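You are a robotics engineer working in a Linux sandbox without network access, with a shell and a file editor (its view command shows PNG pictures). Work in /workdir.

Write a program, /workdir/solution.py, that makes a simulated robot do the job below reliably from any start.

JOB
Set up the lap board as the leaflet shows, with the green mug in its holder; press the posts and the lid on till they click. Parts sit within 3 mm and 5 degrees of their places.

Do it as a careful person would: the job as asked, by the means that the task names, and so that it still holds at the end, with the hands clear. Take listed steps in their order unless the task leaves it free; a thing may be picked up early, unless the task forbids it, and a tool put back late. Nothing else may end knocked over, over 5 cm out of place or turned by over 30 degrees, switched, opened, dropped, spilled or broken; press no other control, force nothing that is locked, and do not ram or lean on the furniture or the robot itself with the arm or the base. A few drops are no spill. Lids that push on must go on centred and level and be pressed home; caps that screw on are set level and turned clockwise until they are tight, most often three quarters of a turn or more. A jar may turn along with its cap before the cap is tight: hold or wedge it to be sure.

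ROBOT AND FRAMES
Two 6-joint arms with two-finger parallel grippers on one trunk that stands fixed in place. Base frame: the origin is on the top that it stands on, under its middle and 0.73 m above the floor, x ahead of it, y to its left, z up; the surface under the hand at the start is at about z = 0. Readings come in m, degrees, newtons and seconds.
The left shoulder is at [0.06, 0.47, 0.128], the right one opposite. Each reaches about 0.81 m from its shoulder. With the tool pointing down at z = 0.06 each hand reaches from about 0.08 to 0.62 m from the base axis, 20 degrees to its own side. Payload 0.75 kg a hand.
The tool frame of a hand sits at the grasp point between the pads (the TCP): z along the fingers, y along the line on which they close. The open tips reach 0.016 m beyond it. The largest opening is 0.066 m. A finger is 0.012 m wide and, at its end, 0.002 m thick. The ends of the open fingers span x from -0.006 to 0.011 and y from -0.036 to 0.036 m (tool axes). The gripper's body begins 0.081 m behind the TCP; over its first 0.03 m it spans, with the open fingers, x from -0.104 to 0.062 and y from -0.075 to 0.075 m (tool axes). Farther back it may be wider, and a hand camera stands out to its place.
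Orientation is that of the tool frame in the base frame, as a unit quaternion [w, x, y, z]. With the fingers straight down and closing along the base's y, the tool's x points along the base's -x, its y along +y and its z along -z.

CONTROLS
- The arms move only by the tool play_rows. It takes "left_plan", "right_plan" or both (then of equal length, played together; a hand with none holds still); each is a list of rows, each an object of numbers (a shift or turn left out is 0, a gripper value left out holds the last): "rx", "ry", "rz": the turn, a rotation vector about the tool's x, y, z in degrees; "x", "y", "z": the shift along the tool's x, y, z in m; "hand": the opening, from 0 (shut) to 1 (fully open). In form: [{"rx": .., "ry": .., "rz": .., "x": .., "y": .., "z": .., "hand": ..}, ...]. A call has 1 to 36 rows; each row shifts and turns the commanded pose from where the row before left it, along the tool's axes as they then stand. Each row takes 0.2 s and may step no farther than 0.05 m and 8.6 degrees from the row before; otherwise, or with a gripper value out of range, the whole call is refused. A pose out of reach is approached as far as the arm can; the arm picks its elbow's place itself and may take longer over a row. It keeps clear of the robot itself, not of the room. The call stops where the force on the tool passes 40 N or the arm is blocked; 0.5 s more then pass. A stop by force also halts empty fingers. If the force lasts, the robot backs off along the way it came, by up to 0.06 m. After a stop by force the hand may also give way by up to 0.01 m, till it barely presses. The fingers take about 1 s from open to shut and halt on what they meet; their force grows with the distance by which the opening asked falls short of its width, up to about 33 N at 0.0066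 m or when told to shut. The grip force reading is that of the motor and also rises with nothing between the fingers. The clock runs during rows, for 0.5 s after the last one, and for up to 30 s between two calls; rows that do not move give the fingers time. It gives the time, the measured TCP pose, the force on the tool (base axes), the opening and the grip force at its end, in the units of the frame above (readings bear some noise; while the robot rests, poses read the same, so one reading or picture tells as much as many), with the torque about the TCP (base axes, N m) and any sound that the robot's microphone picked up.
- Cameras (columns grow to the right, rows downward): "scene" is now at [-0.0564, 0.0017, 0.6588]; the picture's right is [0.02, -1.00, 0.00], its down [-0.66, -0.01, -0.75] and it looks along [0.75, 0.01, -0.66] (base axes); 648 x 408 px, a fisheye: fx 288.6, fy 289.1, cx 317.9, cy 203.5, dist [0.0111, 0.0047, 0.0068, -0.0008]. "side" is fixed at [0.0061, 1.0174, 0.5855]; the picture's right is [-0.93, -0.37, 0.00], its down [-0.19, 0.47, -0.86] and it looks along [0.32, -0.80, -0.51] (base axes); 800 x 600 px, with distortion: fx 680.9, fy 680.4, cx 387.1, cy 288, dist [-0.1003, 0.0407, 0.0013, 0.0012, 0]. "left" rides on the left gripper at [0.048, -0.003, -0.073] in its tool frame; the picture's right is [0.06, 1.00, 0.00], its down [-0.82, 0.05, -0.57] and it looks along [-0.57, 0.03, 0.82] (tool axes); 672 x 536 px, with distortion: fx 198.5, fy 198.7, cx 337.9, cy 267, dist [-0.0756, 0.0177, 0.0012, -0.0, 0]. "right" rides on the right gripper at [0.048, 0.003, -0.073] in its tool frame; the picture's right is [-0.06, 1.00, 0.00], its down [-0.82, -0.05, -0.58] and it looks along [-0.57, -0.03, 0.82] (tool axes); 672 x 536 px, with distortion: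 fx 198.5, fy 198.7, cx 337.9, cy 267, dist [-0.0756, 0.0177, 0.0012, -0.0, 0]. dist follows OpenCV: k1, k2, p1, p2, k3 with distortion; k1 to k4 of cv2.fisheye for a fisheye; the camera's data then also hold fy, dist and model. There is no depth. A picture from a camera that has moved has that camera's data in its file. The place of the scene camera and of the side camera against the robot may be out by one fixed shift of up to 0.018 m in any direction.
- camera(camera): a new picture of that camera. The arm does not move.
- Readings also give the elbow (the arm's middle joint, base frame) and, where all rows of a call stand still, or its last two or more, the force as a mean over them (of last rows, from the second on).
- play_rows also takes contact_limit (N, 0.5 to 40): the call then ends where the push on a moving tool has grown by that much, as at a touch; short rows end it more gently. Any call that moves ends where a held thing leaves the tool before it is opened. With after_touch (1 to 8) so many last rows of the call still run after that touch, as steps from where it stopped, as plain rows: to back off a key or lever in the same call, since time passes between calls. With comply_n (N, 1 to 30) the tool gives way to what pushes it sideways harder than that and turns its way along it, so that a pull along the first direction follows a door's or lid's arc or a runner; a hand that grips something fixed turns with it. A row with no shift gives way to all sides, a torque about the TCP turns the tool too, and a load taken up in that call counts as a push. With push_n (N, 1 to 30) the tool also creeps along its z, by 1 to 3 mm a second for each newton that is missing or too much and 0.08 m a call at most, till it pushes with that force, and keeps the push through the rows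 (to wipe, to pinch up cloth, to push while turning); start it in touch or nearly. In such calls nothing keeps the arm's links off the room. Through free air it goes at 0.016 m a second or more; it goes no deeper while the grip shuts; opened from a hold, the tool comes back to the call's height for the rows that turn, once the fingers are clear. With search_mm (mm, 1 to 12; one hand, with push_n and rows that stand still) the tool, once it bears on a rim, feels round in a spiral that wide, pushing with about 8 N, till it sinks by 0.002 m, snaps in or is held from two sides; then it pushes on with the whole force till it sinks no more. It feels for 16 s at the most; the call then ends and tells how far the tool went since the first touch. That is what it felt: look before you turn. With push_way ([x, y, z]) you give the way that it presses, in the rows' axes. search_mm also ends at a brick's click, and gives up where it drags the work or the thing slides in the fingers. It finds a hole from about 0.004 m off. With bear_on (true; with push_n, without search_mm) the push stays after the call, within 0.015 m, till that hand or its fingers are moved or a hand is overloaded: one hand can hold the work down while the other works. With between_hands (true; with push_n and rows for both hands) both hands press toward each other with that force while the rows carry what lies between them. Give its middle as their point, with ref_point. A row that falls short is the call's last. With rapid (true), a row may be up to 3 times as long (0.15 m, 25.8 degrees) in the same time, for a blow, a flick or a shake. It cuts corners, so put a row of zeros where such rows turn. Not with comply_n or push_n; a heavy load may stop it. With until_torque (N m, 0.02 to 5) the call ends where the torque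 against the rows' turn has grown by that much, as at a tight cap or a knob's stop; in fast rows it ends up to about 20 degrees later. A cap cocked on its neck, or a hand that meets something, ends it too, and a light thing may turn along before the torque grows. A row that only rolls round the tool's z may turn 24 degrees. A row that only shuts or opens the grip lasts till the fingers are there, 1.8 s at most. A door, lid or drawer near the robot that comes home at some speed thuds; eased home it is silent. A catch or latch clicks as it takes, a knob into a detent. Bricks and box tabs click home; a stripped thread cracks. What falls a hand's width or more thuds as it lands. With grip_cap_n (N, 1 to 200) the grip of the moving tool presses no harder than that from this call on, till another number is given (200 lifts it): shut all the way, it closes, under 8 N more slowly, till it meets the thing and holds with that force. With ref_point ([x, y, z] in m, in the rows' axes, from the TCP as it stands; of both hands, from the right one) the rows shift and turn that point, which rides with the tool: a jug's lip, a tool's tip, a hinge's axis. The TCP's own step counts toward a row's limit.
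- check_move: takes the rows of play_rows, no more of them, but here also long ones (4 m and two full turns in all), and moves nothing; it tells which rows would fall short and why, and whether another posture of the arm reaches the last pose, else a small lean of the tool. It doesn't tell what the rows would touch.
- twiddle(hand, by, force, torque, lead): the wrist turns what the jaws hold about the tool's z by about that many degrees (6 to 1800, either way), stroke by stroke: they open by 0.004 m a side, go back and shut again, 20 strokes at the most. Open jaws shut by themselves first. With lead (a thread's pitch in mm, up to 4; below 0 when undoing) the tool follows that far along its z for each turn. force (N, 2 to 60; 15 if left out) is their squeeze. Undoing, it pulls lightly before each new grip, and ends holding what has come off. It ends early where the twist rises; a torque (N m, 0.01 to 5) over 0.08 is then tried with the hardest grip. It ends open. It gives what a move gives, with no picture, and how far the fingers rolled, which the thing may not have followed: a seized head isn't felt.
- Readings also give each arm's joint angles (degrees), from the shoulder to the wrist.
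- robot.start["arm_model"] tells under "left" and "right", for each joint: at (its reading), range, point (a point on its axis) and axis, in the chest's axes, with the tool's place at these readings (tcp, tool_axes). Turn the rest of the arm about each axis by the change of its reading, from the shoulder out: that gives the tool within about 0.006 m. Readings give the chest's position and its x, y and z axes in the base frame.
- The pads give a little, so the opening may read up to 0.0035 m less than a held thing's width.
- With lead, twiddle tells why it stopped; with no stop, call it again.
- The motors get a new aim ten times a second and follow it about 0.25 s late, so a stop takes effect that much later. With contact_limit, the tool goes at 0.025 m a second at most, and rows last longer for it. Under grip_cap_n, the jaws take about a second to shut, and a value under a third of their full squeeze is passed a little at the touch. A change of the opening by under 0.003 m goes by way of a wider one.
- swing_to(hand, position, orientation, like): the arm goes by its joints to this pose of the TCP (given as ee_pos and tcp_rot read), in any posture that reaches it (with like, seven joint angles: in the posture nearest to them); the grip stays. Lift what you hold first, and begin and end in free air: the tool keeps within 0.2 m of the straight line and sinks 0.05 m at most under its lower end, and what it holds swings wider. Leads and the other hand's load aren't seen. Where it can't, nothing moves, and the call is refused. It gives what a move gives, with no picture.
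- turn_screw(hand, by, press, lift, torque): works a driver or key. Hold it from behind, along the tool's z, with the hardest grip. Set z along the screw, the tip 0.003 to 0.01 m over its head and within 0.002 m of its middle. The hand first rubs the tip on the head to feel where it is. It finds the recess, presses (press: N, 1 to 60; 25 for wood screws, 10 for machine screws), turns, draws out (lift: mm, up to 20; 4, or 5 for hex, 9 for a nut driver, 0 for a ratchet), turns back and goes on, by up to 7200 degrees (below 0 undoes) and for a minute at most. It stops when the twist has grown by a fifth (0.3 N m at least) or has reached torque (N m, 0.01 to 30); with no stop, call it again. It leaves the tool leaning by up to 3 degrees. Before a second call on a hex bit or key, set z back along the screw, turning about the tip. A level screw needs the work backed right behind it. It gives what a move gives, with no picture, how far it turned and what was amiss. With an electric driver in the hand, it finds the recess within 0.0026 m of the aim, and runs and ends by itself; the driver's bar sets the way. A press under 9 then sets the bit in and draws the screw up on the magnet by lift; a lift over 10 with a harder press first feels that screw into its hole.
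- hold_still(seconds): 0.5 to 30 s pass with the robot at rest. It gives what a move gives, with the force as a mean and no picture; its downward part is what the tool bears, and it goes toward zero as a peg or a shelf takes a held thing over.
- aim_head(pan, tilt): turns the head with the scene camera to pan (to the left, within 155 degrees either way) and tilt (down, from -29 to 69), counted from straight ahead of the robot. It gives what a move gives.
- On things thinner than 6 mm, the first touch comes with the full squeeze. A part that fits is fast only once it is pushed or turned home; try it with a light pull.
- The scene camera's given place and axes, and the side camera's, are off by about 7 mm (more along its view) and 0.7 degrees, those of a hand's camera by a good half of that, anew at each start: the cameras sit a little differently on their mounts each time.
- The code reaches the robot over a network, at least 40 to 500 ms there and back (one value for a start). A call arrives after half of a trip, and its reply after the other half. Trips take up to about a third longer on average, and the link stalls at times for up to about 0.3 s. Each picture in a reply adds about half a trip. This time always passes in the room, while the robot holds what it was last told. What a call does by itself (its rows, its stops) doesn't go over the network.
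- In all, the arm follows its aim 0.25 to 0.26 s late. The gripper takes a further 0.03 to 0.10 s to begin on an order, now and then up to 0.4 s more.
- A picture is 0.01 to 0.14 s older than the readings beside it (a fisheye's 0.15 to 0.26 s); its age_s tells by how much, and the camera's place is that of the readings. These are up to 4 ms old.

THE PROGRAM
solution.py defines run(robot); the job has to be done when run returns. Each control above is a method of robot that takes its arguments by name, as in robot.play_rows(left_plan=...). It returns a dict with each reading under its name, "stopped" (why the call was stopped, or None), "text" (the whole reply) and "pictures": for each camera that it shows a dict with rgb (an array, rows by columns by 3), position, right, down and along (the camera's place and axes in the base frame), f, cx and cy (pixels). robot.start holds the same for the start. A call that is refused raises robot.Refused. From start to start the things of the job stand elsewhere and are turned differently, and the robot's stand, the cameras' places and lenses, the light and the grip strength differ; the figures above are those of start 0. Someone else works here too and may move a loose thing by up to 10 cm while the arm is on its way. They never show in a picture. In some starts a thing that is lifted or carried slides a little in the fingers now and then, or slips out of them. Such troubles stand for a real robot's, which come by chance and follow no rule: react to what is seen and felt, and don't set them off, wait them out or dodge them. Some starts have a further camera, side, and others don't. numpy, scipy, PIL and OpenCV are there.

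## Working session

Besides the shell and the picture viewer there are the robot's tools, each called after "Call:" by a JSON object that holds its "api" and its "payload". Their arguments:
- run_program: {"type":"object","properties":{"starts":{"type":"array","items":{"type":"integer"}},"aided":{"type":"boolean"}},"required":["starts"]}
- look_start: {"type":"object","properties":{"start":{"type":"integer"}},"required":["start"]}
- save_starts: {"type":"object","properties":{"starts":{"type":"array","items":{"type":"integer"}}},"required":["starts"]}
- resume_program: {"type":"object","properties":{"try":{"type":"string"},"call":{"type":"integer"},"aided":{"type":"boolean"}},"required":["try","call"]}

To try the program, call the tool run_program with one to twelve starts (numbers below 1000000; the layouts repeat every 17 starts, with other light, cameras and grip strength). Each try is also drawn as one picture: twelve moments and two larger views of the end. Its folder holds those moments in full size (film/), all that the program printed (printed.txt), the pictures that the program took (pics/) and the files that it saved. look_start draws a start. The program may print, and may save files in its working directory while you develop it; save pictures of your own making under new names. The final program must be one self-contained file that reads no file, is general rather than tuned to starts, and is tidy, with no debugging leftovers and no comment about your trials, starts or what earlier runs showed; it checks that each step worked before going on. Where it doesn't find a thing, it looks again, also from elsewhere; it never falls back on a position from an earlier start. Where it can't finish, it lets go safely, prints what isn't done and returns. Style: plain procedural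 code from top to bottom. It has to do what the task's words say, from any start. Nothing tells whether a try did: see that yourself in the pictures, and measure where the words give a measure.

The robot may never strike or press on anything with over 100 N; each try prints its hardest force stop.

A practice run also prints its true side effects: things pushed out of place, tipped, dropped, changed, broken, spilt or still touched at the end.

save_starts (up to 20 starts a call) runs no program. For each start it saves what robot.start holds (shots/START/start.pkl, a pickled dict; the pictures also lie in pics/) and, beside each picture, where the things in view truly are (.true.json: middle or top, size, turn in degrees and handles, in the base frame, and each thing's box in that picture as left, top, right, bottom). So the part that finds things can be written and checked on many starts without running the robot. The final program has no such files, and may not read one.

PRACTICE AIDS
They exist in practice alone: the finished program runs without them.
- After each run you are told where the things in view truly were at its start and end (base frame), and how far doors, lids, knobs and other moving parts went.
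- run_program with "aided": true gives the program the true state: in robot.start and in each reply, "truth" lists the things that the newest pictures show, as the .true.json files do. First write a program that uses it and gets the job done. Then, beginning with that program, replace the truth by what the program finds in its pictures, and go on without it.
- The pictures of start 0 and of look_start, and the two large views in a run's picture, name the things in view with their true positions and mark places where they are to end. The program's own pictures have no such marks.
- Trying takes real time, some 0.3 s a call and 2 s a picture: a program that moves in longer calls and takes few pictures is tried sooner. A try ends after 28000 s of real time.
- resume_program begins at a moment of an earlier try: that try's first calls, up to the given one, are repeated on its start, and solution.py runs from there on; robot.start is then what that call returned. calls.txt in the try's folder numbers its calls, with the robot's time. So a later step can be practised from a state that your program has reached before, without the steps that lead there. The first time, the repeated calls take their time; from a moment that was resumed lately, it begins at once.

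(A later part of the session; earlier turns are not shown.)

```bash
cd /workdir && cat src/d_vision.py src/e_plan.py
```

```text
# ---------------------------------------------------------------- pictures

TABLE = np.stack(np.meshgrid(np.arange(-50., 710, 4), np.arange(-640., 641, 4), 0.), -1).reshape(-1, 3)


def project(view, points):
    """The pixels of points that are given in the camera's frame."""
    lens, k = view.lens, view.lens['dist']
    x, y, z = np.moveaxis(points, -1, 0)
    if lens['model'] == 'fisheye':
        r = np.hypot(x, y) + 1e-9
        t = np.arctan2(r, z)
        scale = t * np.polyval([k[3], k[2], k[1], k[0], 1], t * t) / r
        u, v = x * scale, y * scale
    else:
        x, y = x / np.maximum(z, 0.1), y / np.maximum(z, 0.1)
        r2 = np.minimum(x * x + y * y, 9)
        scale = np.polyval([k[4], k[1], k[0], 1], r2) + 2 * (k[2] * y + k[3] * x) * (r2 < 9)
        u, v = x * scale + k[3] * r2, y * scale + k[2] * r2
    return np.stack([u * lens['f'] + lens['cx'], v * lens['fy'] + lens['cy']], -1)


def in_picture(view, pixels):
    return ((pixels > 6) & (pixels < np.array(view.image.shape[1::-1]) - 7)).all(-1)


def nearest(view, pixels):
    """Rows and columns for indexing a picture."""
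    whole = np.clip(pixels + 0.5, 0, np.array(view.image.shape[1::-1]) - 1).astype(int)
    return whole[..., 1], whole[..., 0]


def paint(view, mask, points):
    """Marks the pixels that the hull of some points in the room covers."""
    points = apply(inv(view.T), points)
    pixels = project(view, points[unit(points)[:, 2] > 0.25])
    if len(pixels) > 2:
        cv2.fillConvexPoly(mask, cv2.convexHull(np.round(pixels).astype(np.int32)), 1)


def make_view(picture, T, balls, fingers_seen):
    """Balances a picture, rates each pixel for each colour and masks the robot."""
    image = picture['rgb'].astype(np.float32)
    greys = image[::4, ::4].reshape(-1, 3)
    greys = np.vstack([greys[(greys.min(1) > 60) & (greys.max(1) < 245)], PALETTE[:1]])
    cast = unit(PALETTE[0])
    for tolerance in (0.14, 0.07, 0.04):
        off = norm(unit(greys) - cast, axis=1)
        chosen = greys[off <= max(tolerance, off.min())]
        cast = unit(np.median(unit(chosen), 0))
    image *= unit(PALETTE[0]) / cast * 130 / np.clip(np.percentile(chosen.mean(1), 35), 95, 170)
    hue, saturation, value = cv2.split(cv2.cvtColor(image, cv2.COLOR_RGB2HSV))
    like = np.ones((len(RGB),) + hue.shape, np.float32)
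    like[COLOUR.black] = ramp(value, 85, 50)
    like[COLOUR.white] = ramp(value, 90, 200) * ramp(saturation, 0.33, 0.15)
    for name, (middle, tolerance, least, most) in HUES.items():
        like[getattr(COLOUR, name)] = (ramp(abs((hue - middle + 180) % 360 - 180), 1.6 * tolerance, tolerance)
                                       * ramp(saturation, least - 0.06, least + 0.06)
                                       * ramp(saturation, most + 0.08, most) * ramp(value, 25, 45))
    view = Record(lens=picture, T=T, image=image, like=like, fingers=fingers_seen,
                  robot=np.zeros(hue.shape, np.uint8))
    globe = unit(np.array(list(np.ndindex(3, 3, 3))) - 1.)
    for middle, radius in zip(*balls):
        paint(view, view.robot, middle + globe * (radius + 12))
    for x, y, a, b, radius, foot, top in FIXTURES[:-1]:
        paint(view, view.robot, swept('', [(radius, foot), (radius, top)], (x, y), (a, b), 16)[1].reshape(-1, 3))
    return view


def facing(shape, T):
    """A mesh in the camera's frame: corners, faces, their normals, and planes (below 0: facing the camera)."""
    corners = apply(T, shape.corners)
    quads = corners[shape.faces]
    normals = np.cross(quads[:, 2] - quads[:, 0], quads[:, 3] - quads[:, 1])
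    return corners, quads, normals, dot(normals, quads.mean(1))


def cast_rays(rays, bodies):
    """How far each ray goes, the colour that it meets, and on which of the bodies."""
    depth, colour, owner = np.full(len(rays), 9000.), np.zeros(len(rays), int), np.full(len(rays), -1)
    for body, (shape, T) in enumerate(bodies):
        ways = unit(apply(T, shape.corners))
        middle = unit(ways.mean(0))
        cone = (ways @ middle).min()
        near = np.flatnonzero(rays @ middle >= (cone if cone > 0.1 else -1))
        if not len(near):
            continue
        _, quads, normals, planes = facing(shape, T)
        front = np.flatnonzero(planes < -1e-6)
        sides = np.cross(quads[front], np.roll(quads[front], -1, 1))
        i, j = np.nonzero((rays[near] @ sides[:, 1].T <= 0) & (rays[near] @ sides[:, 3].T <= 0))
        inside = (dot(rays[near[i], None], sides[j, ::2]) <= 1e-9).all(1)
        i, j = near[i[inside]], front[j[inside]]
        far = planes[j] / np.minimum(dot(rays[i], normals[j]), -1e-9)
        np.minimum.at(depth, i, far)
        first = far <= depth[i]
        colour[i[first]], owner[i[first]] = shape.colours[j[first]], body
    return depth, colour, owner


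def outline(view, bodies):
    """Points on the first body's visible outline: where on the body, which way is out, and the colours in and out."""
    shape, T = bodies[0]
    focal = view.lens['f']
    corners, quads, _, planes = facing(shape, T)
    shown = ((planes < -1e-6) & (shape.colours != COLOUR.unseen))[shape.edges[:, 2:]]
    edges = np.vstack([shape.edges[shown[:, 0] & ~shown[:, 1]][:, :3],
                       shape.edges[shown[:, 1] & ~shown[:, 0]][:, [0, 1, 3]]])
    lengths = norm(unit(corners[edges[:, 0]]) - unit(corners[edges[:, 1]]), axis=1) * focal
    ends = np.cumsum(lengths)
    marks = np.arange(0.5, lengths.sum(), np.clip(lengths.sum() / 200, 1.5, 4))
    which = np.searchsorted(ends, marks)
    a, b = corners[edges[which, 0]], corners[edges[which, 1]]
    share = (ends[which] - marks) / lengths[which]
    weight_a, weight_b = share * norm(b, axis=1), (1 - share) * norm(a, axis=1)
    points = (a * weight_a[:, None] + b * weight_b[:, None]) / (weight_a + weight_b)[:, None]
    out = unit(np.cross(a, b))
    out *= -np.sign(dot(out, quads[edges[which, 2]].mean(1)))[:, None]
    pixels = project(view, points)
    rays = np.vstack([unit(points) + out * step / focal for step in (-0.7, 1.2, 3)])
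    depth, colour, owner = (found.reshape(3, -1) for found in cast_rays(rays, bodies))
    own = shape.colours[edges[which, 2]]
    ways = unit(project(view, points + 0.1 * unit(b - a)) - pixels)[:, ::-1] * [1, -1]
    ways *= np.sign(dot(ways, project(view, points + 0.1 * out) - pixels))[:, None]
    seen = (in_picture(view, pixels) & (points[:, 2] > 10) & (view.robot[nearest(view, pixels)] == 0)
            & (owner[0] == 0) & (colour[0] == own) & (colour[1] != own) & (colour[2] == colour[1])
            & (depth[1:] > norm(points, axis=1) - 4).all(0))
    return apply(inv(T), points)[seen], ways[seen], own[seen], colour[1, seen]


def find_edges(view, pixels, ways, inner, outer, reach):
    """How far out from each pixel the picture has an edge between the two colours, and how much that counts."""
    steps = np.arange(-reach - 3, reach + 3.1, 0.5)
    lines = pixels[:, None] + steps[:, None] * ways[:, None]
    aside = ways[:, None, ::-1] * [1, -1]
    colours = sum(cv2.remap(view.image, (lines + k * aside).astype(np.float32), None, cv2.INTER_LINEAR,
                            borderMode=cv2.BORDER_REPLICATE) for k in (-1, 0, 1)) / 3
    by_light = (inner <= COLOUR.black) | (outer == COLOUR.black)
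    contrast = unit(np.where(by_light[:, None], PALETTE[inner] - PALETTE[outer],
                             unit(PALETTE[inner]) - unit(PALETTE[outer])))
    level = dot(colours, contrast[:, None])
    fall = np.where(by_light[:, None], (level[:, 4:-6] - level[:, 6:-4]) / 2, level[:, 3:-7] - level[:, 7:-3])
    fall = np.where((inner == COLOUR.steel)[:, None], abs(fall) * 0.7, fall)
    like = view.like[(inner[:, None],) + nearest(view, lines)]
    fitting = ramp(np.maximum(like[:, :-10], like[:, 3:-7]), 0, 0.4) * (1 - 0.7 * like[:, 10:] * ~by_light[:, None])
    score = (fall * fitting)[:, 1:-1] * (fall[:, 1:-1] >= fall[:, :-2]) * (fall[:, 1:-1] > fall[:, 2:])
    steps, each = steps[6:-6], np.arange(len(pixels))
    best = np.argmax(np.sqrt(np.maximum(score, 0)) * np.exp(-0.5 * (steps / reach) ** 2), 1)
    near = colours[each[:, None], best[:, None] + np.arange(1, 12)]
    change = dot(near[:, :-2] - near[:, 2:], unit(near[:, 2] - near[:, 8])[:, None])
    peak = change.max(1)
    change = np.maximum(change - 0.45 * peak[:, None], 0)
    shift = steps[best] + change @ np.arange(-2, 2.1, 0.5) / (change.sum(1) + 1e-9)
    return shift, (score[each, best] > 3.2) * np.clip(peak / 45, 0.3, 1) * np.where(inner == COLOUR.steel, 0.1, 1)


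def fit_outline(view, shape, T, others, about, spread, reach):
    """Moves a mesh from pose T until its outline lies on the picture's edges. spread tells how far it may
    shift and turn in the frame about, and reach how many pixels off the edges may lie at first.
    The fit tells the count of outline points in sight, and the share of them that lie on edges."""
    to_camera = inv(view.T)
    others = [(other, to_camera @ at) for other, at in others]
    before, after = to_camera @ about, inv(about) @ T
    prior = np.diag(1 / np.r_[spread, 0.2] ** 2)
    x = np.zeros(7)
    for reach in [r for r in (60, 45, 32, 24, 18, 13, 10, 7, 5, 4, 3, 2, 2) if r <= reach]:
        points, ways, inner, outer = outline(view, [(shape, before @ pose(*x[:6]) @ after)] + others)
        if len(points) < 12:
            return Record(T=T, share=0, count=0, score=0)
        nudged = x[:6] + 0.01 * np.vstack([np.zeros(6), np.eye(6)])
        pixels = project(view, apply(before @ pose(*nudged.T) @ after, points))
        shift, weight = find_edges(view, pixels[0], ways, inner, outer, reach)
        slopes = np.c_[dot(pixels[1:] - pixels[0], ways).T / 0.01, np.ones(len(points))]
        miss = shift - x[6]
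        for _ in range(6):
            trust = weight / (1 + (miss / (reach / 4)) ** 2) / (0.4 + reach / 5) ** 2
            firmness = slopes.T @ (slopes * trust[:, None]) + prior
            step = np.linalg.solve(firmness, slopes.T @ (trust * (shift - x[6])) - prior @ x)
            miss = shift - x[6] - slopes @ step
        x += step
    worth = np.where(inner == COLOUR.steel, 0.15, 1)
    met, count = worth @ ((weight > 0) & (abs(miss) < 1.2)), worth.sum()
    view.shown = pixels[0], weight, miss  #dbg
    return Record(T=about @ pose(*x[:6]) @ after, share=met / count, count=count, score=met / (count + 8),
                  firmness=firmness)


def stances(kind, fallen):
    """The ways in which a thing can rest on a level surface at the origin."""
    if fallen:
        tips = [(tip, yaw) for tip in kind.lying for yaw in range(0, 360 if tip < 180 else 1, 10)]
    else:
        tips = [(0, yaw) for yaw in range(0, kind.period or 1, 10)]
    turned = [pose(rz=yaw) @ pose(ry=tip) for tip, yaw in tips]
    return [pose(z=-apply(T, kind.shape.corners)[:, 2].min() * fallen) @ T for T in turned]


def sightings(view, kind, poses, spots, taken):
    """Puts each of the poses on each of the spots, and gives those, best first, that have most of the
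    thing's colour inside its outline and least around it. Pixels that are taken count for neither."""
    like = view.like[kind.colour] * (taken == 0)
    compass = unit(np.array([(np.cos(a), np.sin(a)) for a in np.radians(range(0, 360, 30))]))
    scores, found = [], []
    for T in poses:
        marks = apply(T, kind.marks)
        pixels = project(view, apply(inv(view.T), spots + [0, 0, marks[0, 2]]))
        chosen = spots[in_picture(view, pixels) & (like[nearest(view, pixels)] > 0.45)]
        chosen = chosen[np.random.default_rng(0).permutation(len(chosen))[:30000 // len(poses)]] - marks[0] * [1, 1, 0]
        pixels = project(view, apply(inv(view.T), chosen[:, None] + marks))
        hull = np.take_along_axis(pixels, (pixels @ compass.T).argmax(1)[..., None], 1)
        hull += 3.5 * compass + 0.08 * (hull - hull.mean(1, keepdims=True))
        around = np.hstack([hull + share * (np.roll(hull, 1, 1) - hull) for share in (0, 0.33, 0.67)])
        lengths = np.tile(norm(np.roll(hull, 1, 1) - hull, axis=-1), 3)
        pixels += 1.2 * unit(pixels.mean(1, keepdims=True) - pixels)
        scores.append(like[nearest(view, pixels)].mean(1) - dot(like[nearest(view, around)], lengths) / lengths.sum(1))
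        found.append(np.tile(T, (len(chosen), 1, 1)))
        found[-1][:, :3, 3] += chosen
    scores, found = np.concatenate(scores), np.concatenate(found)
    places = apply(found, kind.marks[:4])
    best = []
    while len(best) < 8 and len(scores) and scores.max() > 0.12:
        best.append(found[scores.argmax()])
        scores[norm(places - places[scores.argmax()], axis=-1).max(1) < 0.25 * norm(np.ptp(kind.marks, axis=0))] = 0
    return best


# ---------------------------------------------------------------- planning

def grips(height, tilts, radius=0, lean=0, bearings=(0,), along=0):
    """Tool poses in a part's frame that pinch it across its middle or, with a radius, across its wall."""
    return np.array([pose(rz=bearing) @ pose(along, radius, height, rx=-lean) @ pose(rz=flip) @ pose(ry=180 - tilt)
                     @ pose(*-PINCH) for bearing in bearings for flip in (0, 180)[:2 if radius or along else 1]
                     for tilt in range(-tilts, tilts + 1, 5)])


def part(grips, width, opening, depth, base='board', seat=TOP, push=3, play=(3, 1.5, 3, 1, 6, 1)):
    """How a part is handled: its grips and their width, the opening to come with, how deep it goes in, what
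    it is set on and how high, how hard it is pushed home (N), and how far it may shift and turn in the fingers."""
    release = max(width + 10, 21)
    return Record(**locals())


PARTS = dict(
    pad=part(grips(10, 30), 58, 66, 5),
    post=part(grips(38, 60), 20, 44, 12, push=22),
    ring=part(grips(8, 35, 42.6, bearings=(35, 60, 85)), 9, 30, 22, seat=76, play=(2, 2, 2, 4, 4, 4)),
    mug=part(grips(110, 45, 39, 4), 3, 24, 64, seat=29, play=(2, 2, 2, 4, 4, 6)),
    lid=part(grips(19, 40), 24, 46, 8, 'mug', 118, push=30),
    straw=part(grips(172, 80), 8, 34, 145, 'lid', -114, push=1),
    cup=part(grips(26, 55), 39, 60, 9),
    bowl=part(grips(31, 35, 51, 15), 3, 24, 8, play=(2, 2, 2, 4, 4, 6)),
    spoon=part(np.vstack([grips(17, 60, along=x) for x in (-20, 10, 25, 39)] + [grips(12, 60, along=64)]), 26, 38, 8))

PARKED = np.array([0, -30, 90, 0, 108, 0.])


def box_gaps(points, boxes):
    """How far points lie outside the nearest of some rounded boxes."""
    gaps = np.inf
    for x, y, a, b, radius, foot, top in boxes:
        aside = np.hypot(np.maximum(abs(points[..., 0] - x) - a, 0), np.maximum(abs(points[..., 1] - y) - b, 0)) - radius
        over = np.maximum(points[..., 2] - top, foot - points[..., 2])
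        gaps = np.minimum(gaps, np.hypot(np.maximum(aside, 0), np.maximum(over, 0))
                          + np.minimum(np.maximum(aside, over), 0))
    return gaps


def room(w, middles, radii, but, ease):
    """The least gap between some balls and everything but one thing. Gaps under fingertips count ease times."""
    ease = np.where(radii < 4, ease, 1)
    gaps = np.minimum(box_gaps(middles, FIXTURES), WALL - middles[..., 0]) - radii
    gaps = np.minimum(gaps, (middles[..., 2] - radii) * ease)
    for thing in w.things:
        if thing is not but:
            gap = box_gaps(apply(inv(thing.T), middles), thing.kind.bulk) - radii
            gaps = np.minimum(gaps, gap * ease if thing.name == 'board' else gap)
    return gaps.min(-1)


def clearance(w, arm, q, opening, but=None, load=None, ease=1):
    """The least gap around the arm at joint angles q, with the points of its load in the tool's frame."""
    middles, radii = arm_balls(arm, q, opening)
    middles, radii = middles[..., :-3, :], radii[:-3]
    if load is not None:
        middles = np.concatenate([middles, apply(tool(arm, q), load)], -2)
        radii = np.r_[radii, np.full(len(load), 4)]
    return room(w, middles, radii, but, ease)


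def effort(w, arm, poses, rise, opening, but, slack=0):
    """How awkward it is to come down by rise on each of some tool poses; infinite where it can't be done."""
    q = np.stack([solve_joints(arm, pose(z=z) @ poses) for z in np.linspace(0, rise, 3)], -2)
    spare = leeway(arm, q).min(-1) + slack
    able = (spare > 0) & (np.ptp(q, axis=-2).max(-1) < 70) & (abs(q[..., 0, 0]) < 125)
    able &= norm(apply(poses, [0, 0, -HAND])[..., 0, :2] - shoulder(arm)[:2], axis=-1) > 105
    cost = np.full(able.shape, np.inf)
    if able.any():
        gap = clearance(w, arm, q[able], opening, but, ease=5).min(-1) + slack
        cost[able] = np.where(gap > 2, (18 / np.maximum(gap, 2)) ** 2 + 6 / (spare[able] + 1.5)
                              + (q[able][:, 0, 3] / 70) ** 2 + (q[able][:, 0, 5] / 200) ** 2
                              + (angle(poses[able][:, :3, 2], [0, 0, -1]) / 25) ** 2, np.inf)
    return cost


def symmetries(thing):
    return pose(rz=np.arange(0, 360, thing.kind.period or 10))


def pick_rise(thing):
    return 70 if thing.name in ('post', 'straw') else 50


def plan_move(w, arm, thing, start, goal):
    """The cost of moving a part with this arm, and the tool's pose on the part for it."""
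    part = PARTS[thing.name]
    held = symmetries(thing)[:, None] @ part.grips
    placing = effort(w, arm, goal @ held, part.depth + 20, part.release, thing).min(0)
    held, placing = held[:, placing < np.inf], placing[placing < np.inf]
    if not len(placing):
        return np.inf, None
    cost = effort(w, arm, start @ held, pick_rise(thing), part.opening, thing) + placing
    aslant = abs(start @ held)[..., 2, 1] - abs(held[..., 2, 1]) > 0.15
    lever = norm(apply(held, PINCH)[..., 0, :2], axis=-1)
    cost += 50 * aslant + (lever / 35) ** 4 + (held[..., 2, 0] > 0.05)
    return cost.min(), held[np.unravel_index(cost.argmin(), cost.shape)]


def raised(arm, q, rise):
    """Joint angles with the tool that much higher, drawn in and tipped as far as the arm needs."""
    T = pose(z=rise) @ tool(arm, q)
    wrist = apply(T, [0, 0, -HAND])[0] - shoulder(arm)
    most = np.sqrt(max(595 ** 2 - wrist[2] ** 2, 200 ** 2))
    T[:2, 3] -= unit(wrist[:2]) * (norm(wrist[:2]) - np.clip(norm(wrist[:2]), 140, most))
    return np.clip(solve_joints(arm, T), LOWEST + arm.offsets, HIGHEST + arm.offsets)


def between(arm, a, b, step):
    """Joint angles from a (left out) to b, by which the tool moves step mm, or a fifth as many degrees, at most."""
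    way = tool(arm, np.linspace(a, b, 9))
    changes = unpose(inv(way[:-1]) @ way[1:]).reshape(8, 2, 3)
    length = max((norm(changes, axis=-1) * [8, 44]).max(), abs(b - a).max() * 5)
    return np.linspace(a, b, int(length / step) + 2)[1:]


def plan_path(w, arm, goal):
    """The corners of a clear way to the joint angles goal."""
    start = joints(arm)
    load = apply(arm.hold, arm.held.kind.skin) if arm.held else None
    ends = []
    for q in (start, goal):
        ends += [q] + [raised(arm, q, rise) for rise in (35, 70, 120, 190)] + [np.r_[q[0], PARKED[1:5], q[5]]]
    ends = np.array(ends)
    allowed = min(8, clearance(w, arm, ends[[0, 6]], arm.opening, arm.held, load).min() - 2)
    costs = np.zeros((12, 12))
    for i, j in zip(*np.triu_indices(12, 1)):
        if i < 6 <= j or i in (0, 6):
            way = between(arm, ends[i], ends[j], 25)
            gaps = clearance(w, arm, way, arm.opening, arm.held, load)
            costs[i, j] = 6 + len(way) + (np.maximum(35 - gaps, 0) ** 2).sum() / 30 if gaps.min() > allowed else np.inf
    total = costs[0, :6, None] + costs[:6, 6:] + costs[6, 6:]
    if total.min() == np.inf:
        raise Trouble('there is no clear way for the %s arm' % arm.name)
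    i, j = np.unravel_index(total.argmin(), total.shape)
    return [ends[k] for k in dict.fromkeys([i, 6 + j, 6]) if k]
```

```bash
cd /workdir && cat src/f_motion.py src/g_look.py
```

```text
# ---------------------------------------------------------------- moving

# For each joint: N mm per degree, and the degrees by which friction holds it back.
STIFFNESS = np.radians([77, 225, 215, 47, 80, 47]) * 1000
STICTION = np.array([0.22, 0.6, 0.38, 0.04, 0.13, 0.25])


def read(w, reply):
    """Takes in a reply: the joint angles, refined by the finer reading of the TCP, the openings and clicks."""
    for arm in w.arms:
        side = SIDES[arm.name]
        q = np.delete(reply[arm.name + '_joint angles'], 2) * [-side, 1, 1, -side, 1, -side]
        slopes = jacobian(arm, q, [0, 0, 0])[:3]
        miss = np.multiply(reply[arm.name + '_ee_pos'], 1000) - tool(arm, q)[:3, 3]
        arm.reading = q + slopes.T @ np.linalg.solve(slopes @ slopes.T + 3 * np.eye(3), miss)
        arm.opening = reply[arm.name + '_opening'] * 1000
        arm.force = np.array(reply[arm.name + '_ft_force'])
    w.clicks += 'snap' in reply['text'] or 'click' in reply['text']


def sag(arm, q):
    """How far the arm's weight draws the joints from their command."""
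    upper, fore, hand = np.sin(np.radians(np.cumsum(q[[1, 2, 4]]) + [11, 0, 0]))
    return arm.bias + [0, 0.85 * upper + 0.55 * fore + 0.07 * hand, 0.55 * fore + 0.07 * hand, 0, 0.2 * hand, 0]


def anchor(w, arm):
    """Sets the command, from which rows count, to a known pose where the arm is."""
    command = arm.reading - sag(arm, arm.reading)
    T = tool(arm, command)
    read(w, w.robot.swing_to(hand=arm.name, position=(T[:3, 3] / 1000).tolist(),
                             orientation=np.roll(Rotation.from_matrix(T[:3, :3]).as_quat(), 1).tolist()))
    arm.command, arm.anchored = command, True


def play(w, arm, commands):
    """Takes the command through a list of joint angles."""
    commands = np.vstack([between(arm, a, b, 45) for a, b in zip([arm.command] + commands, commands)])
    for some in np.array_split(commands, (len(commands) + 35) // 36):
        poses = tool(arm, np.vstack([arm.command, some]))
        steps = unpose(inv(poses[:-1]) @ poses[1:]) / [1000, 1000, 1000, 1, 1, 1]
        rows = [dict(zip(('x', 'y', 'z', 'rx', 'ry', 'rz'), step)) for step in steps.tolist()]
        reply = w.robot.play_rows(**{arm.name + '_plan': rows})
        read(w, reply)
        arm.command = some[-1]
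        if reply['stopped'] or 'reach' in reply['text']:
            arm.command, arm.anchored = arm.reading - sag(arm, arm.reading), False
        if reply['stopped']:
            raise Trouble('the %s arm stopped: %s' % (arm.name, reply['stopped']))


def follow(w, arm, way, free=True):
    """Moves through a list of joint angles, leading by sag and friction. In free air it learns from the miss."""
    leads = STICTION * np.clip(np.diff([joints(arm), *way], axis=0) / 0.04, -1, 1)
    play(w, arm, [q - arm.offsets - sag(arm, q) + lead for q, lead in zip(way, leads)])
    arm.bias = arm.bias + free * 0.35 * np.clip(joints(arm) - way[-1], -1, 1)


def glide(w, arm, T, step=12, free=True):
    """Moves the tool in a straight line to the pose T, slowing down towards it."""
    now = tool(arm)
    change = unpose(inv(now) @ T)
    count = int(max(norm(change[:3]) / step, norm(change[3:]) / 3)) + 2
    shares = 1 - np.linspace(1, 0, count + 1)[1:] ** 1.5
    follow(w, arm, solve_joints(arm, now @ pose(*np.outer(change, shares))), free)


def travel(w, arm, goal):
    """Moves to the joint angles goal by a clear way."""
    corners = [joints(arm)] + plan_path(w, arm, goal)
    way = np.vstack([between(arm, a, b, 30 if arm.held else 40) for a, b in zip(corners, corners[1:])])
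    follow(w, arm, way)
    if not arm.anchored:
        anchor(w, arm)


def settle(w, arm, T, point, tolerance):
    """Nudges the tool until a point of it is where the pose T has it. The wrist alone makes fine corrections."""
    scale = np.array([tolerance, tolerance, 1.6, 1.2, 1.2, 1.5])
    for allowed in [1] * 5 + [1.2, 1.4, 1.6, 1.8, 2, 2.5, 3]:
        q, now = joints(arm), tool(arm)
        miss = np.r_[(apply(T, point) - apply(now, point))[0], unpose(T @ inv(now))[3:]] / scale
        if max(norm(miss[:2]), abs(miss[2:]).max()) < allowed:
            return
        slopes = jacobian(arm, q, point) / scale[:, None]
        step = np.r_[0, 0, 0, np.linalg.lstsq(slopes[:, 3:], miss, rcond=None)[0]]
        if abs(miss - slopes @ step).max() > 0.8 * allowed:
            step = np.linalg.solve(slopes.T @ slopes + 0.05 * np.eye(6), slopes.T @ miss)
        follow(w, arm, q + np.outer([0.5, 0.9], step))
    raise Trouble('the %s hand does not get to its place' % arm.name)


def press(w, arm, T, point, forces):
    """Bears down on a point of the tool, which is held up at the pose T, with one force (N) after the other."""
    q = solve_joints(arm, T)
    give = np.degrees(jacobian(arm, q, point)[2]) / STIFFNESS
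    play(w, arm, [q - arm.offsets - sag(arm, q) - force * give for force in forces])


def set_fingers(w, arm, opening):
    read(w, w.robot.play_rows(**{arm.name + '_plan': [{'hand': min(opening / 66, 1)}]}))


def rise(w, arm, height):
    follow(w, arm, [raised(arm, joints(arm), z) for z in np.linspace(0, height, int(height / 15) + 2)[1:]])


def park(w, arm):
    if abs(joints(arm) - PARKED).max() > 12:
        travel(w, arm, PARKED)


# ---------------------------------------------------------------- finding things

NOWHERE = pose(z=-9000)
IN_BLOCK = pose(z=5)


def camera_pose(picture):
    turn = Rotation.from_matrix(np.transpose([picture['right'], picture['down'], picture['along']]))
    return pose(*np.multiply(picture['position'], 1000), *turn.as_rotvec(degrees=True))


def look(w, arm=None):
    """A view from an arm's camera, or from the scene camera."""
    read(w, w.robot.hold_still(seconds=0.5))
    name = arm.name if arm else 'scene'
    picture = w.robot.camera(camera=name)['pictures'][name]
    balls = [arm_balls(other, joints(other), other.opening) for other in w.arms if other is not arm]
    balls = [np.concatenate(each) for each in zip(*balls)]
    if arm:
        return make_view(picture, tool(arm) @ arm.mount, balls, [(fingers(arm.opening), tool(arm))])
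    return make_view(picture, camera_pose(picture) @ w.scene_error, balls, [])


def fit_thing(w, view, thing, T, about, spread, reach):
    others = [(other.kind.shape, other.T) for other in w.things if other is not thing]
    return fit_outline(view, thing.kind.shape, T, view.fingers + others, about, spread, reach)


def fit_resting(w, view, thing, T, point=(0, 0, 0), doubt=10):
    """Fits a thing that rests within about doubt of the pose T. It keeps its height and tilt, and is truest
    at the given point of it."""
    about = pose(*apply(T, point)[0])
    far = norm(about[:3, 3] - view.T[:3, 3])
    reach = np.clip(doubt * (4 if thing.name in ('board', 'leaflet') else 1) * view.lens['f'] / far, 5, 18)
    tilt = 1 if thing.name == 'straw' else 0.3
    fit = fit_thing(w, view, thing, T, about, [doubt, doubt, far / 200, tilt, tilt, doubt], reach)
    x, y, _, _, _, yaw = unpose(inv(about) @ fit.T @ inv(T) @ about)
    fit.T = about @ pose(x, y, rz=yaw if thing.kind.period or T[2, 2] < 0.99 else 0) @ inv(about) @ T
    return fit


def shift(w, thing, T):
    """Notes a thing's new pose, and takes along what stands on it."""
    for other in w.things:
        if other.on is thing:
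            shift(w, other, T @ inv(thing.T) @ other.T)
    thing.T = T


def named(w, name):
    return next(thing for thing in w.things if thing.name == name)


def apart(A, B):
    """How far two poses lie apart, seen from above."""
    return norm(A[:2, 3] - B[:2, 3])


def search(w, view, thing, fallen):
    """Fits of a thing, upright or fallen, wherever a view shows its colour and no other thing accounts for it."""
    if thing.name == 'straw' and not fallen:
        fit = fit_resting(w, view, thing, named(w, 'block').T @ IN_BLOCK)
        fit.T = named(w, 'block').T @ IN_BLOCK
        return [fit]
    taken, spots = view.robot.copy(), TABLE.copy()
    for shape, T in view.fingers:
        for side in (1, -1):
            paint(view, taken, apply(T, shape.corners[shape.corners[:, 1] * side > 0]))
    for other in w.things:
        if other is not thing and (other.name == 'leaflet' or other.kind.colour == thing.kind.colour):
            paint(view, taken, apply(other.T, other.kind.shape.corners))
        elif other is not thing and other.name == 'board':
            spots[box_gaps(apply(inv(other.T), spots + [0, 0, 9]), other.kind.bulk) < 0, 2] = TOP
    poses = stances(thing.kind, fallen)
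    found = sightings(view, thing.kind, poses[:3] + poses[-2:] if thing.name == 'leaflet' else poses, spots, taken)
    if fallen or thing.name in ('board', 'spoon'):
        middles = [pose(*apply(T, thing.kind.marks).mean(0)) for T in found]
        found += [middle @ pose(rz=180) @ inv(middle) @ T for middle, T in zip(middles, found)]
    return [fit_resting(w, view, thing, T, thing.kind.marks.mean(0)) for T in found]


def locate(w, view, thing, point=(0, 0, 0), least=0.7):
    """A thing's pose in a view, be it where it was or elsewhere; None if the view doesn't show it."""
    fits = [fit_resting(w, view, thing, thing.T, point)]
    if fits[0].share < 0.75:
        fits += [fit_resting(w, view, thing, thing.goal, point)] + search(w, view, thing, False)
        if thing.kind.lying and max(fit.share for fit in fits) < 0.93:
            fits += search(w, view, thing, True)
    best = max(fits, key=lambda fit: fit.score)
    if view.fingers and 0.3 < best.share < 0.8 and thing.name in PARTS:
        askew = fit_thing(w, view, thing, best.T, pose(*apply(best.T, point)[0]), [8] * 6, 18)
        best = askew if askew.score > best.score + 0.15 else best
    return best.T if best.share > least else None


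def track(w, view, thing, point=(0, 0, 0), doubt=3):
    """Measures a thing anew near where it was. Tells whether it is still there, as far as the view shows."""
    fit = fit_resting(w, view, thing, thing.T, point, doubt)
    if fit.share > 0.7 and fit.count > 20:
        shift(w, thing, fit.T)
    return fit.share > 0.4 or fit.count < 25


def survey(w):
    """Follows up with the scene camera whatever is missing or has been moved."""
    view = look(w)
    for thing in w.things:
        fit = fit_resting(w, view, thing, thing.T)
        if thing.T is NOWHERE or fit.count > 20 and fit.share < (0.3 if thing.on else 0.6):
            T = locate(w, view, thing, least=0.85 if thing.on else 0.7)
            if T is not None and (thing.T is NOWHERE or not thing.on or apart(T, thing.T) > 20):
                shift(w, thing, T)
                thing.on = None
        elif fit.share > 0.7 and not thing.on and apart(fit.T, thing.T) > 8 and thing.name != 'straw':
            shift(w, thing, fit.T)


def hunt(w, thing):
    """Looks for a missing thing with the hand cameras, from all over the table."""
    for least in (0.7, 0.5):
        for arm in w.arms:
            for waist in (35, -10, -50, -85):
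                travel(w, arm, np.array([waist * SIDES[arm.name], 0, 70, 0, 95, 0]))
                T = locate(w, look(w, arm), thing, least=least)
                if T is not None:
                    shift(w, thing, T)
                    park(w, arm)
                    return
            park(w, arm)
    raise Trouble('the %s is nowhere to be seen' % thing.name)


# ---------------------------------------------------------------- calibration

def viewpoints(w, arm, count):
    """Joint angles from which the hand camera sees the whole board, as unlike each other as may be."""
    middle = named(w, 'board').T[:3, 3]
    x, y, _ = middle - shoulder(arm)
    aside, tilt, roll, far = np.reshape(np.meshgrid([0, -15, 15, -30, 30], [30, 0, 15, 45], [0, -60, 60],
                                                    [220, 180, 260]), (4, -1))
    q = solve_joints(arm, pose(*middle, rz=np.degrees(np.arctan2(y, x))) @ pose(rx=aside) @ pose(ry=180 - tilt)
                     @ pose(z=-far, rz=roll))
    q = q[(leeway(arm, q) > 5) & (clearance(w, arm, q, 66) > 70)]
    if len(q) < count:
        raise Trouble('there is no room to look at the board')
    chosen = [q[0]]
    while len(chosen) < count:
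        chosen.append(q[norm((q[:, None] - chosen) * [1, 1, 1, 1, 1, 0.5], axis=-1).min(1).argmax()])
    return chosen[:1] + sorted(chosen[1:], key=lambda q: q[5])


def measurement(view, fit, about):
    """A fitted pose in the camera's frame, with the weights for its errors."""
    doubt = 4 * inv(fit.firmness)[:6, :6] + np.diag([0.2, 0.2, 0.2, 0.06, 0.06, 0.06]) ** 2
    return Record(T=inv(view.T) @ fit.T @ about, weights=inv(np.linalg.cholesky(doubt)))


def measure_board(w, view):
    """The board's pose in a view whose own pose may be well off."""
    board = named(w, 'board')
    fit = fit_thing(w, view, board, board.T, board.T, [30, 30, 15, 5, 5, 8], 45 if view.fingers else 13)
    if fit.share < 0.75:
        fit = max([fit_thing(w, view, board, board.T @ pose(x, y), board.T, [30, 30, 15, 5, 5, 8], 24)
                   for x in (-30, 0, 30) for y in (-30, 0, 30)], key=lambda fit: fit.score)
    fit = fit_thing(w, view, board, fit.T, fit.T, [30, 30, 30, 8, 8, 8], 4)
    return measurement(view, fit, pose()) if fit.share > 0.75 else None


def measure_fingers(view):
    """The pose of the point between the open fingers in the hand camera's frame."""
    shape, T = view.fingers[0]
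    fit = fit_outline(view, shape, T, [], T @ pose(*PINCH), [6, 6, 6, 1, 1, 1], 18)
    return measurement(view, fit, pose(*PINCH)) if fit.share > 0.75 else None


def adjust(w, shots):
    """Finds the joints' offsets, the cameras' mounts and the board's pose that explain the shots best.
    Tells the worst error that is left, in standard deviations."""
    board = named(w, 'board')
    level = pose(*unpose(board.T) * [1, 1, 0, 0, 0, 1])
    spread = np.array([[3, 1, 1, 5, 2, 5], [4, 4, 4, 0.4, 0.4, 0.4]] * 2
                      + [[12, 12, 12, 0.7, 0.7, 0.7], [99, 99, 0.3, 0.02, 0.02, 20]])

    def errors(x):
        rows = x.reshape(6, 6) * spread
        for arm, offsets, mount in zip(w.arms, rows[0:4:2], rows[1:4:2]):
            arm.offsets, arm.mount = offsets, pose(*mount) @ arm.given_mount
        w.scene_error, board.T = pose(*rows[4]), level @ pose(*rows[5])
        misses = [x]
        for arm, reading, target, seen in shots:
            if target == 'fingers':
                expected = inv(arm.mount) @ pose(*PINCH)
            else:
                expected = inv(tool(arm, reading + arm.offsets) @ arm.mount if arm else reading @ w.scene_error) @ board.T
            misses.append(seen.weights @ unpose(inv(seen.T) @ expected))
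        return np.concatenate(misses)

    misses = errors(least_squares(errors, np.zeros(36), method='lm', xtol=1e-4, ftol=1e-4).x)
    board.T = pose(*unpose(board.T) * [1, 1, 0, 0, 0, 1])
    return abs(misses).max()


def calibrate(w):
    """Looks at the board with all cameras to learn where the arms and the cameras truly are."""
    if named(w, 'board').T is NOWHERE:
        hunt(w, named(w, 'board'))
    view = look(w)
    shots = [(None, camera_pose(view.lens), 'board', measure_board(w, view))]
    for arm in w.arms:
        for q in viewpoints(w, arm, 6):
            travel(w, arm, q)
            view = look(w, arm)
            shots += [(arm, arm.reading, 'board', measure_board(w, view)),
                      (arm, arm.reading, 'fingers', measure_fingers(view))]
            shots = [shot for shot in shots if shot[3]]
            if adjust(w, shots) > 8:
                adjust(w, [])
                raise Trouble('the views of the board disagree')
        targets = [target for by, _, target, _ in shots if by is arm]
        if targets.count('board') < 4 or 'fingers' not in targets:
            raise Trouble('the %s camera did not see the board well' % arm.name)
        park(w, arm)
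    for thing in w.things:
        if thing.name not in ('board', 'leaflet'):
            thing.T = NOWHERE
    w.calibrated = True
```

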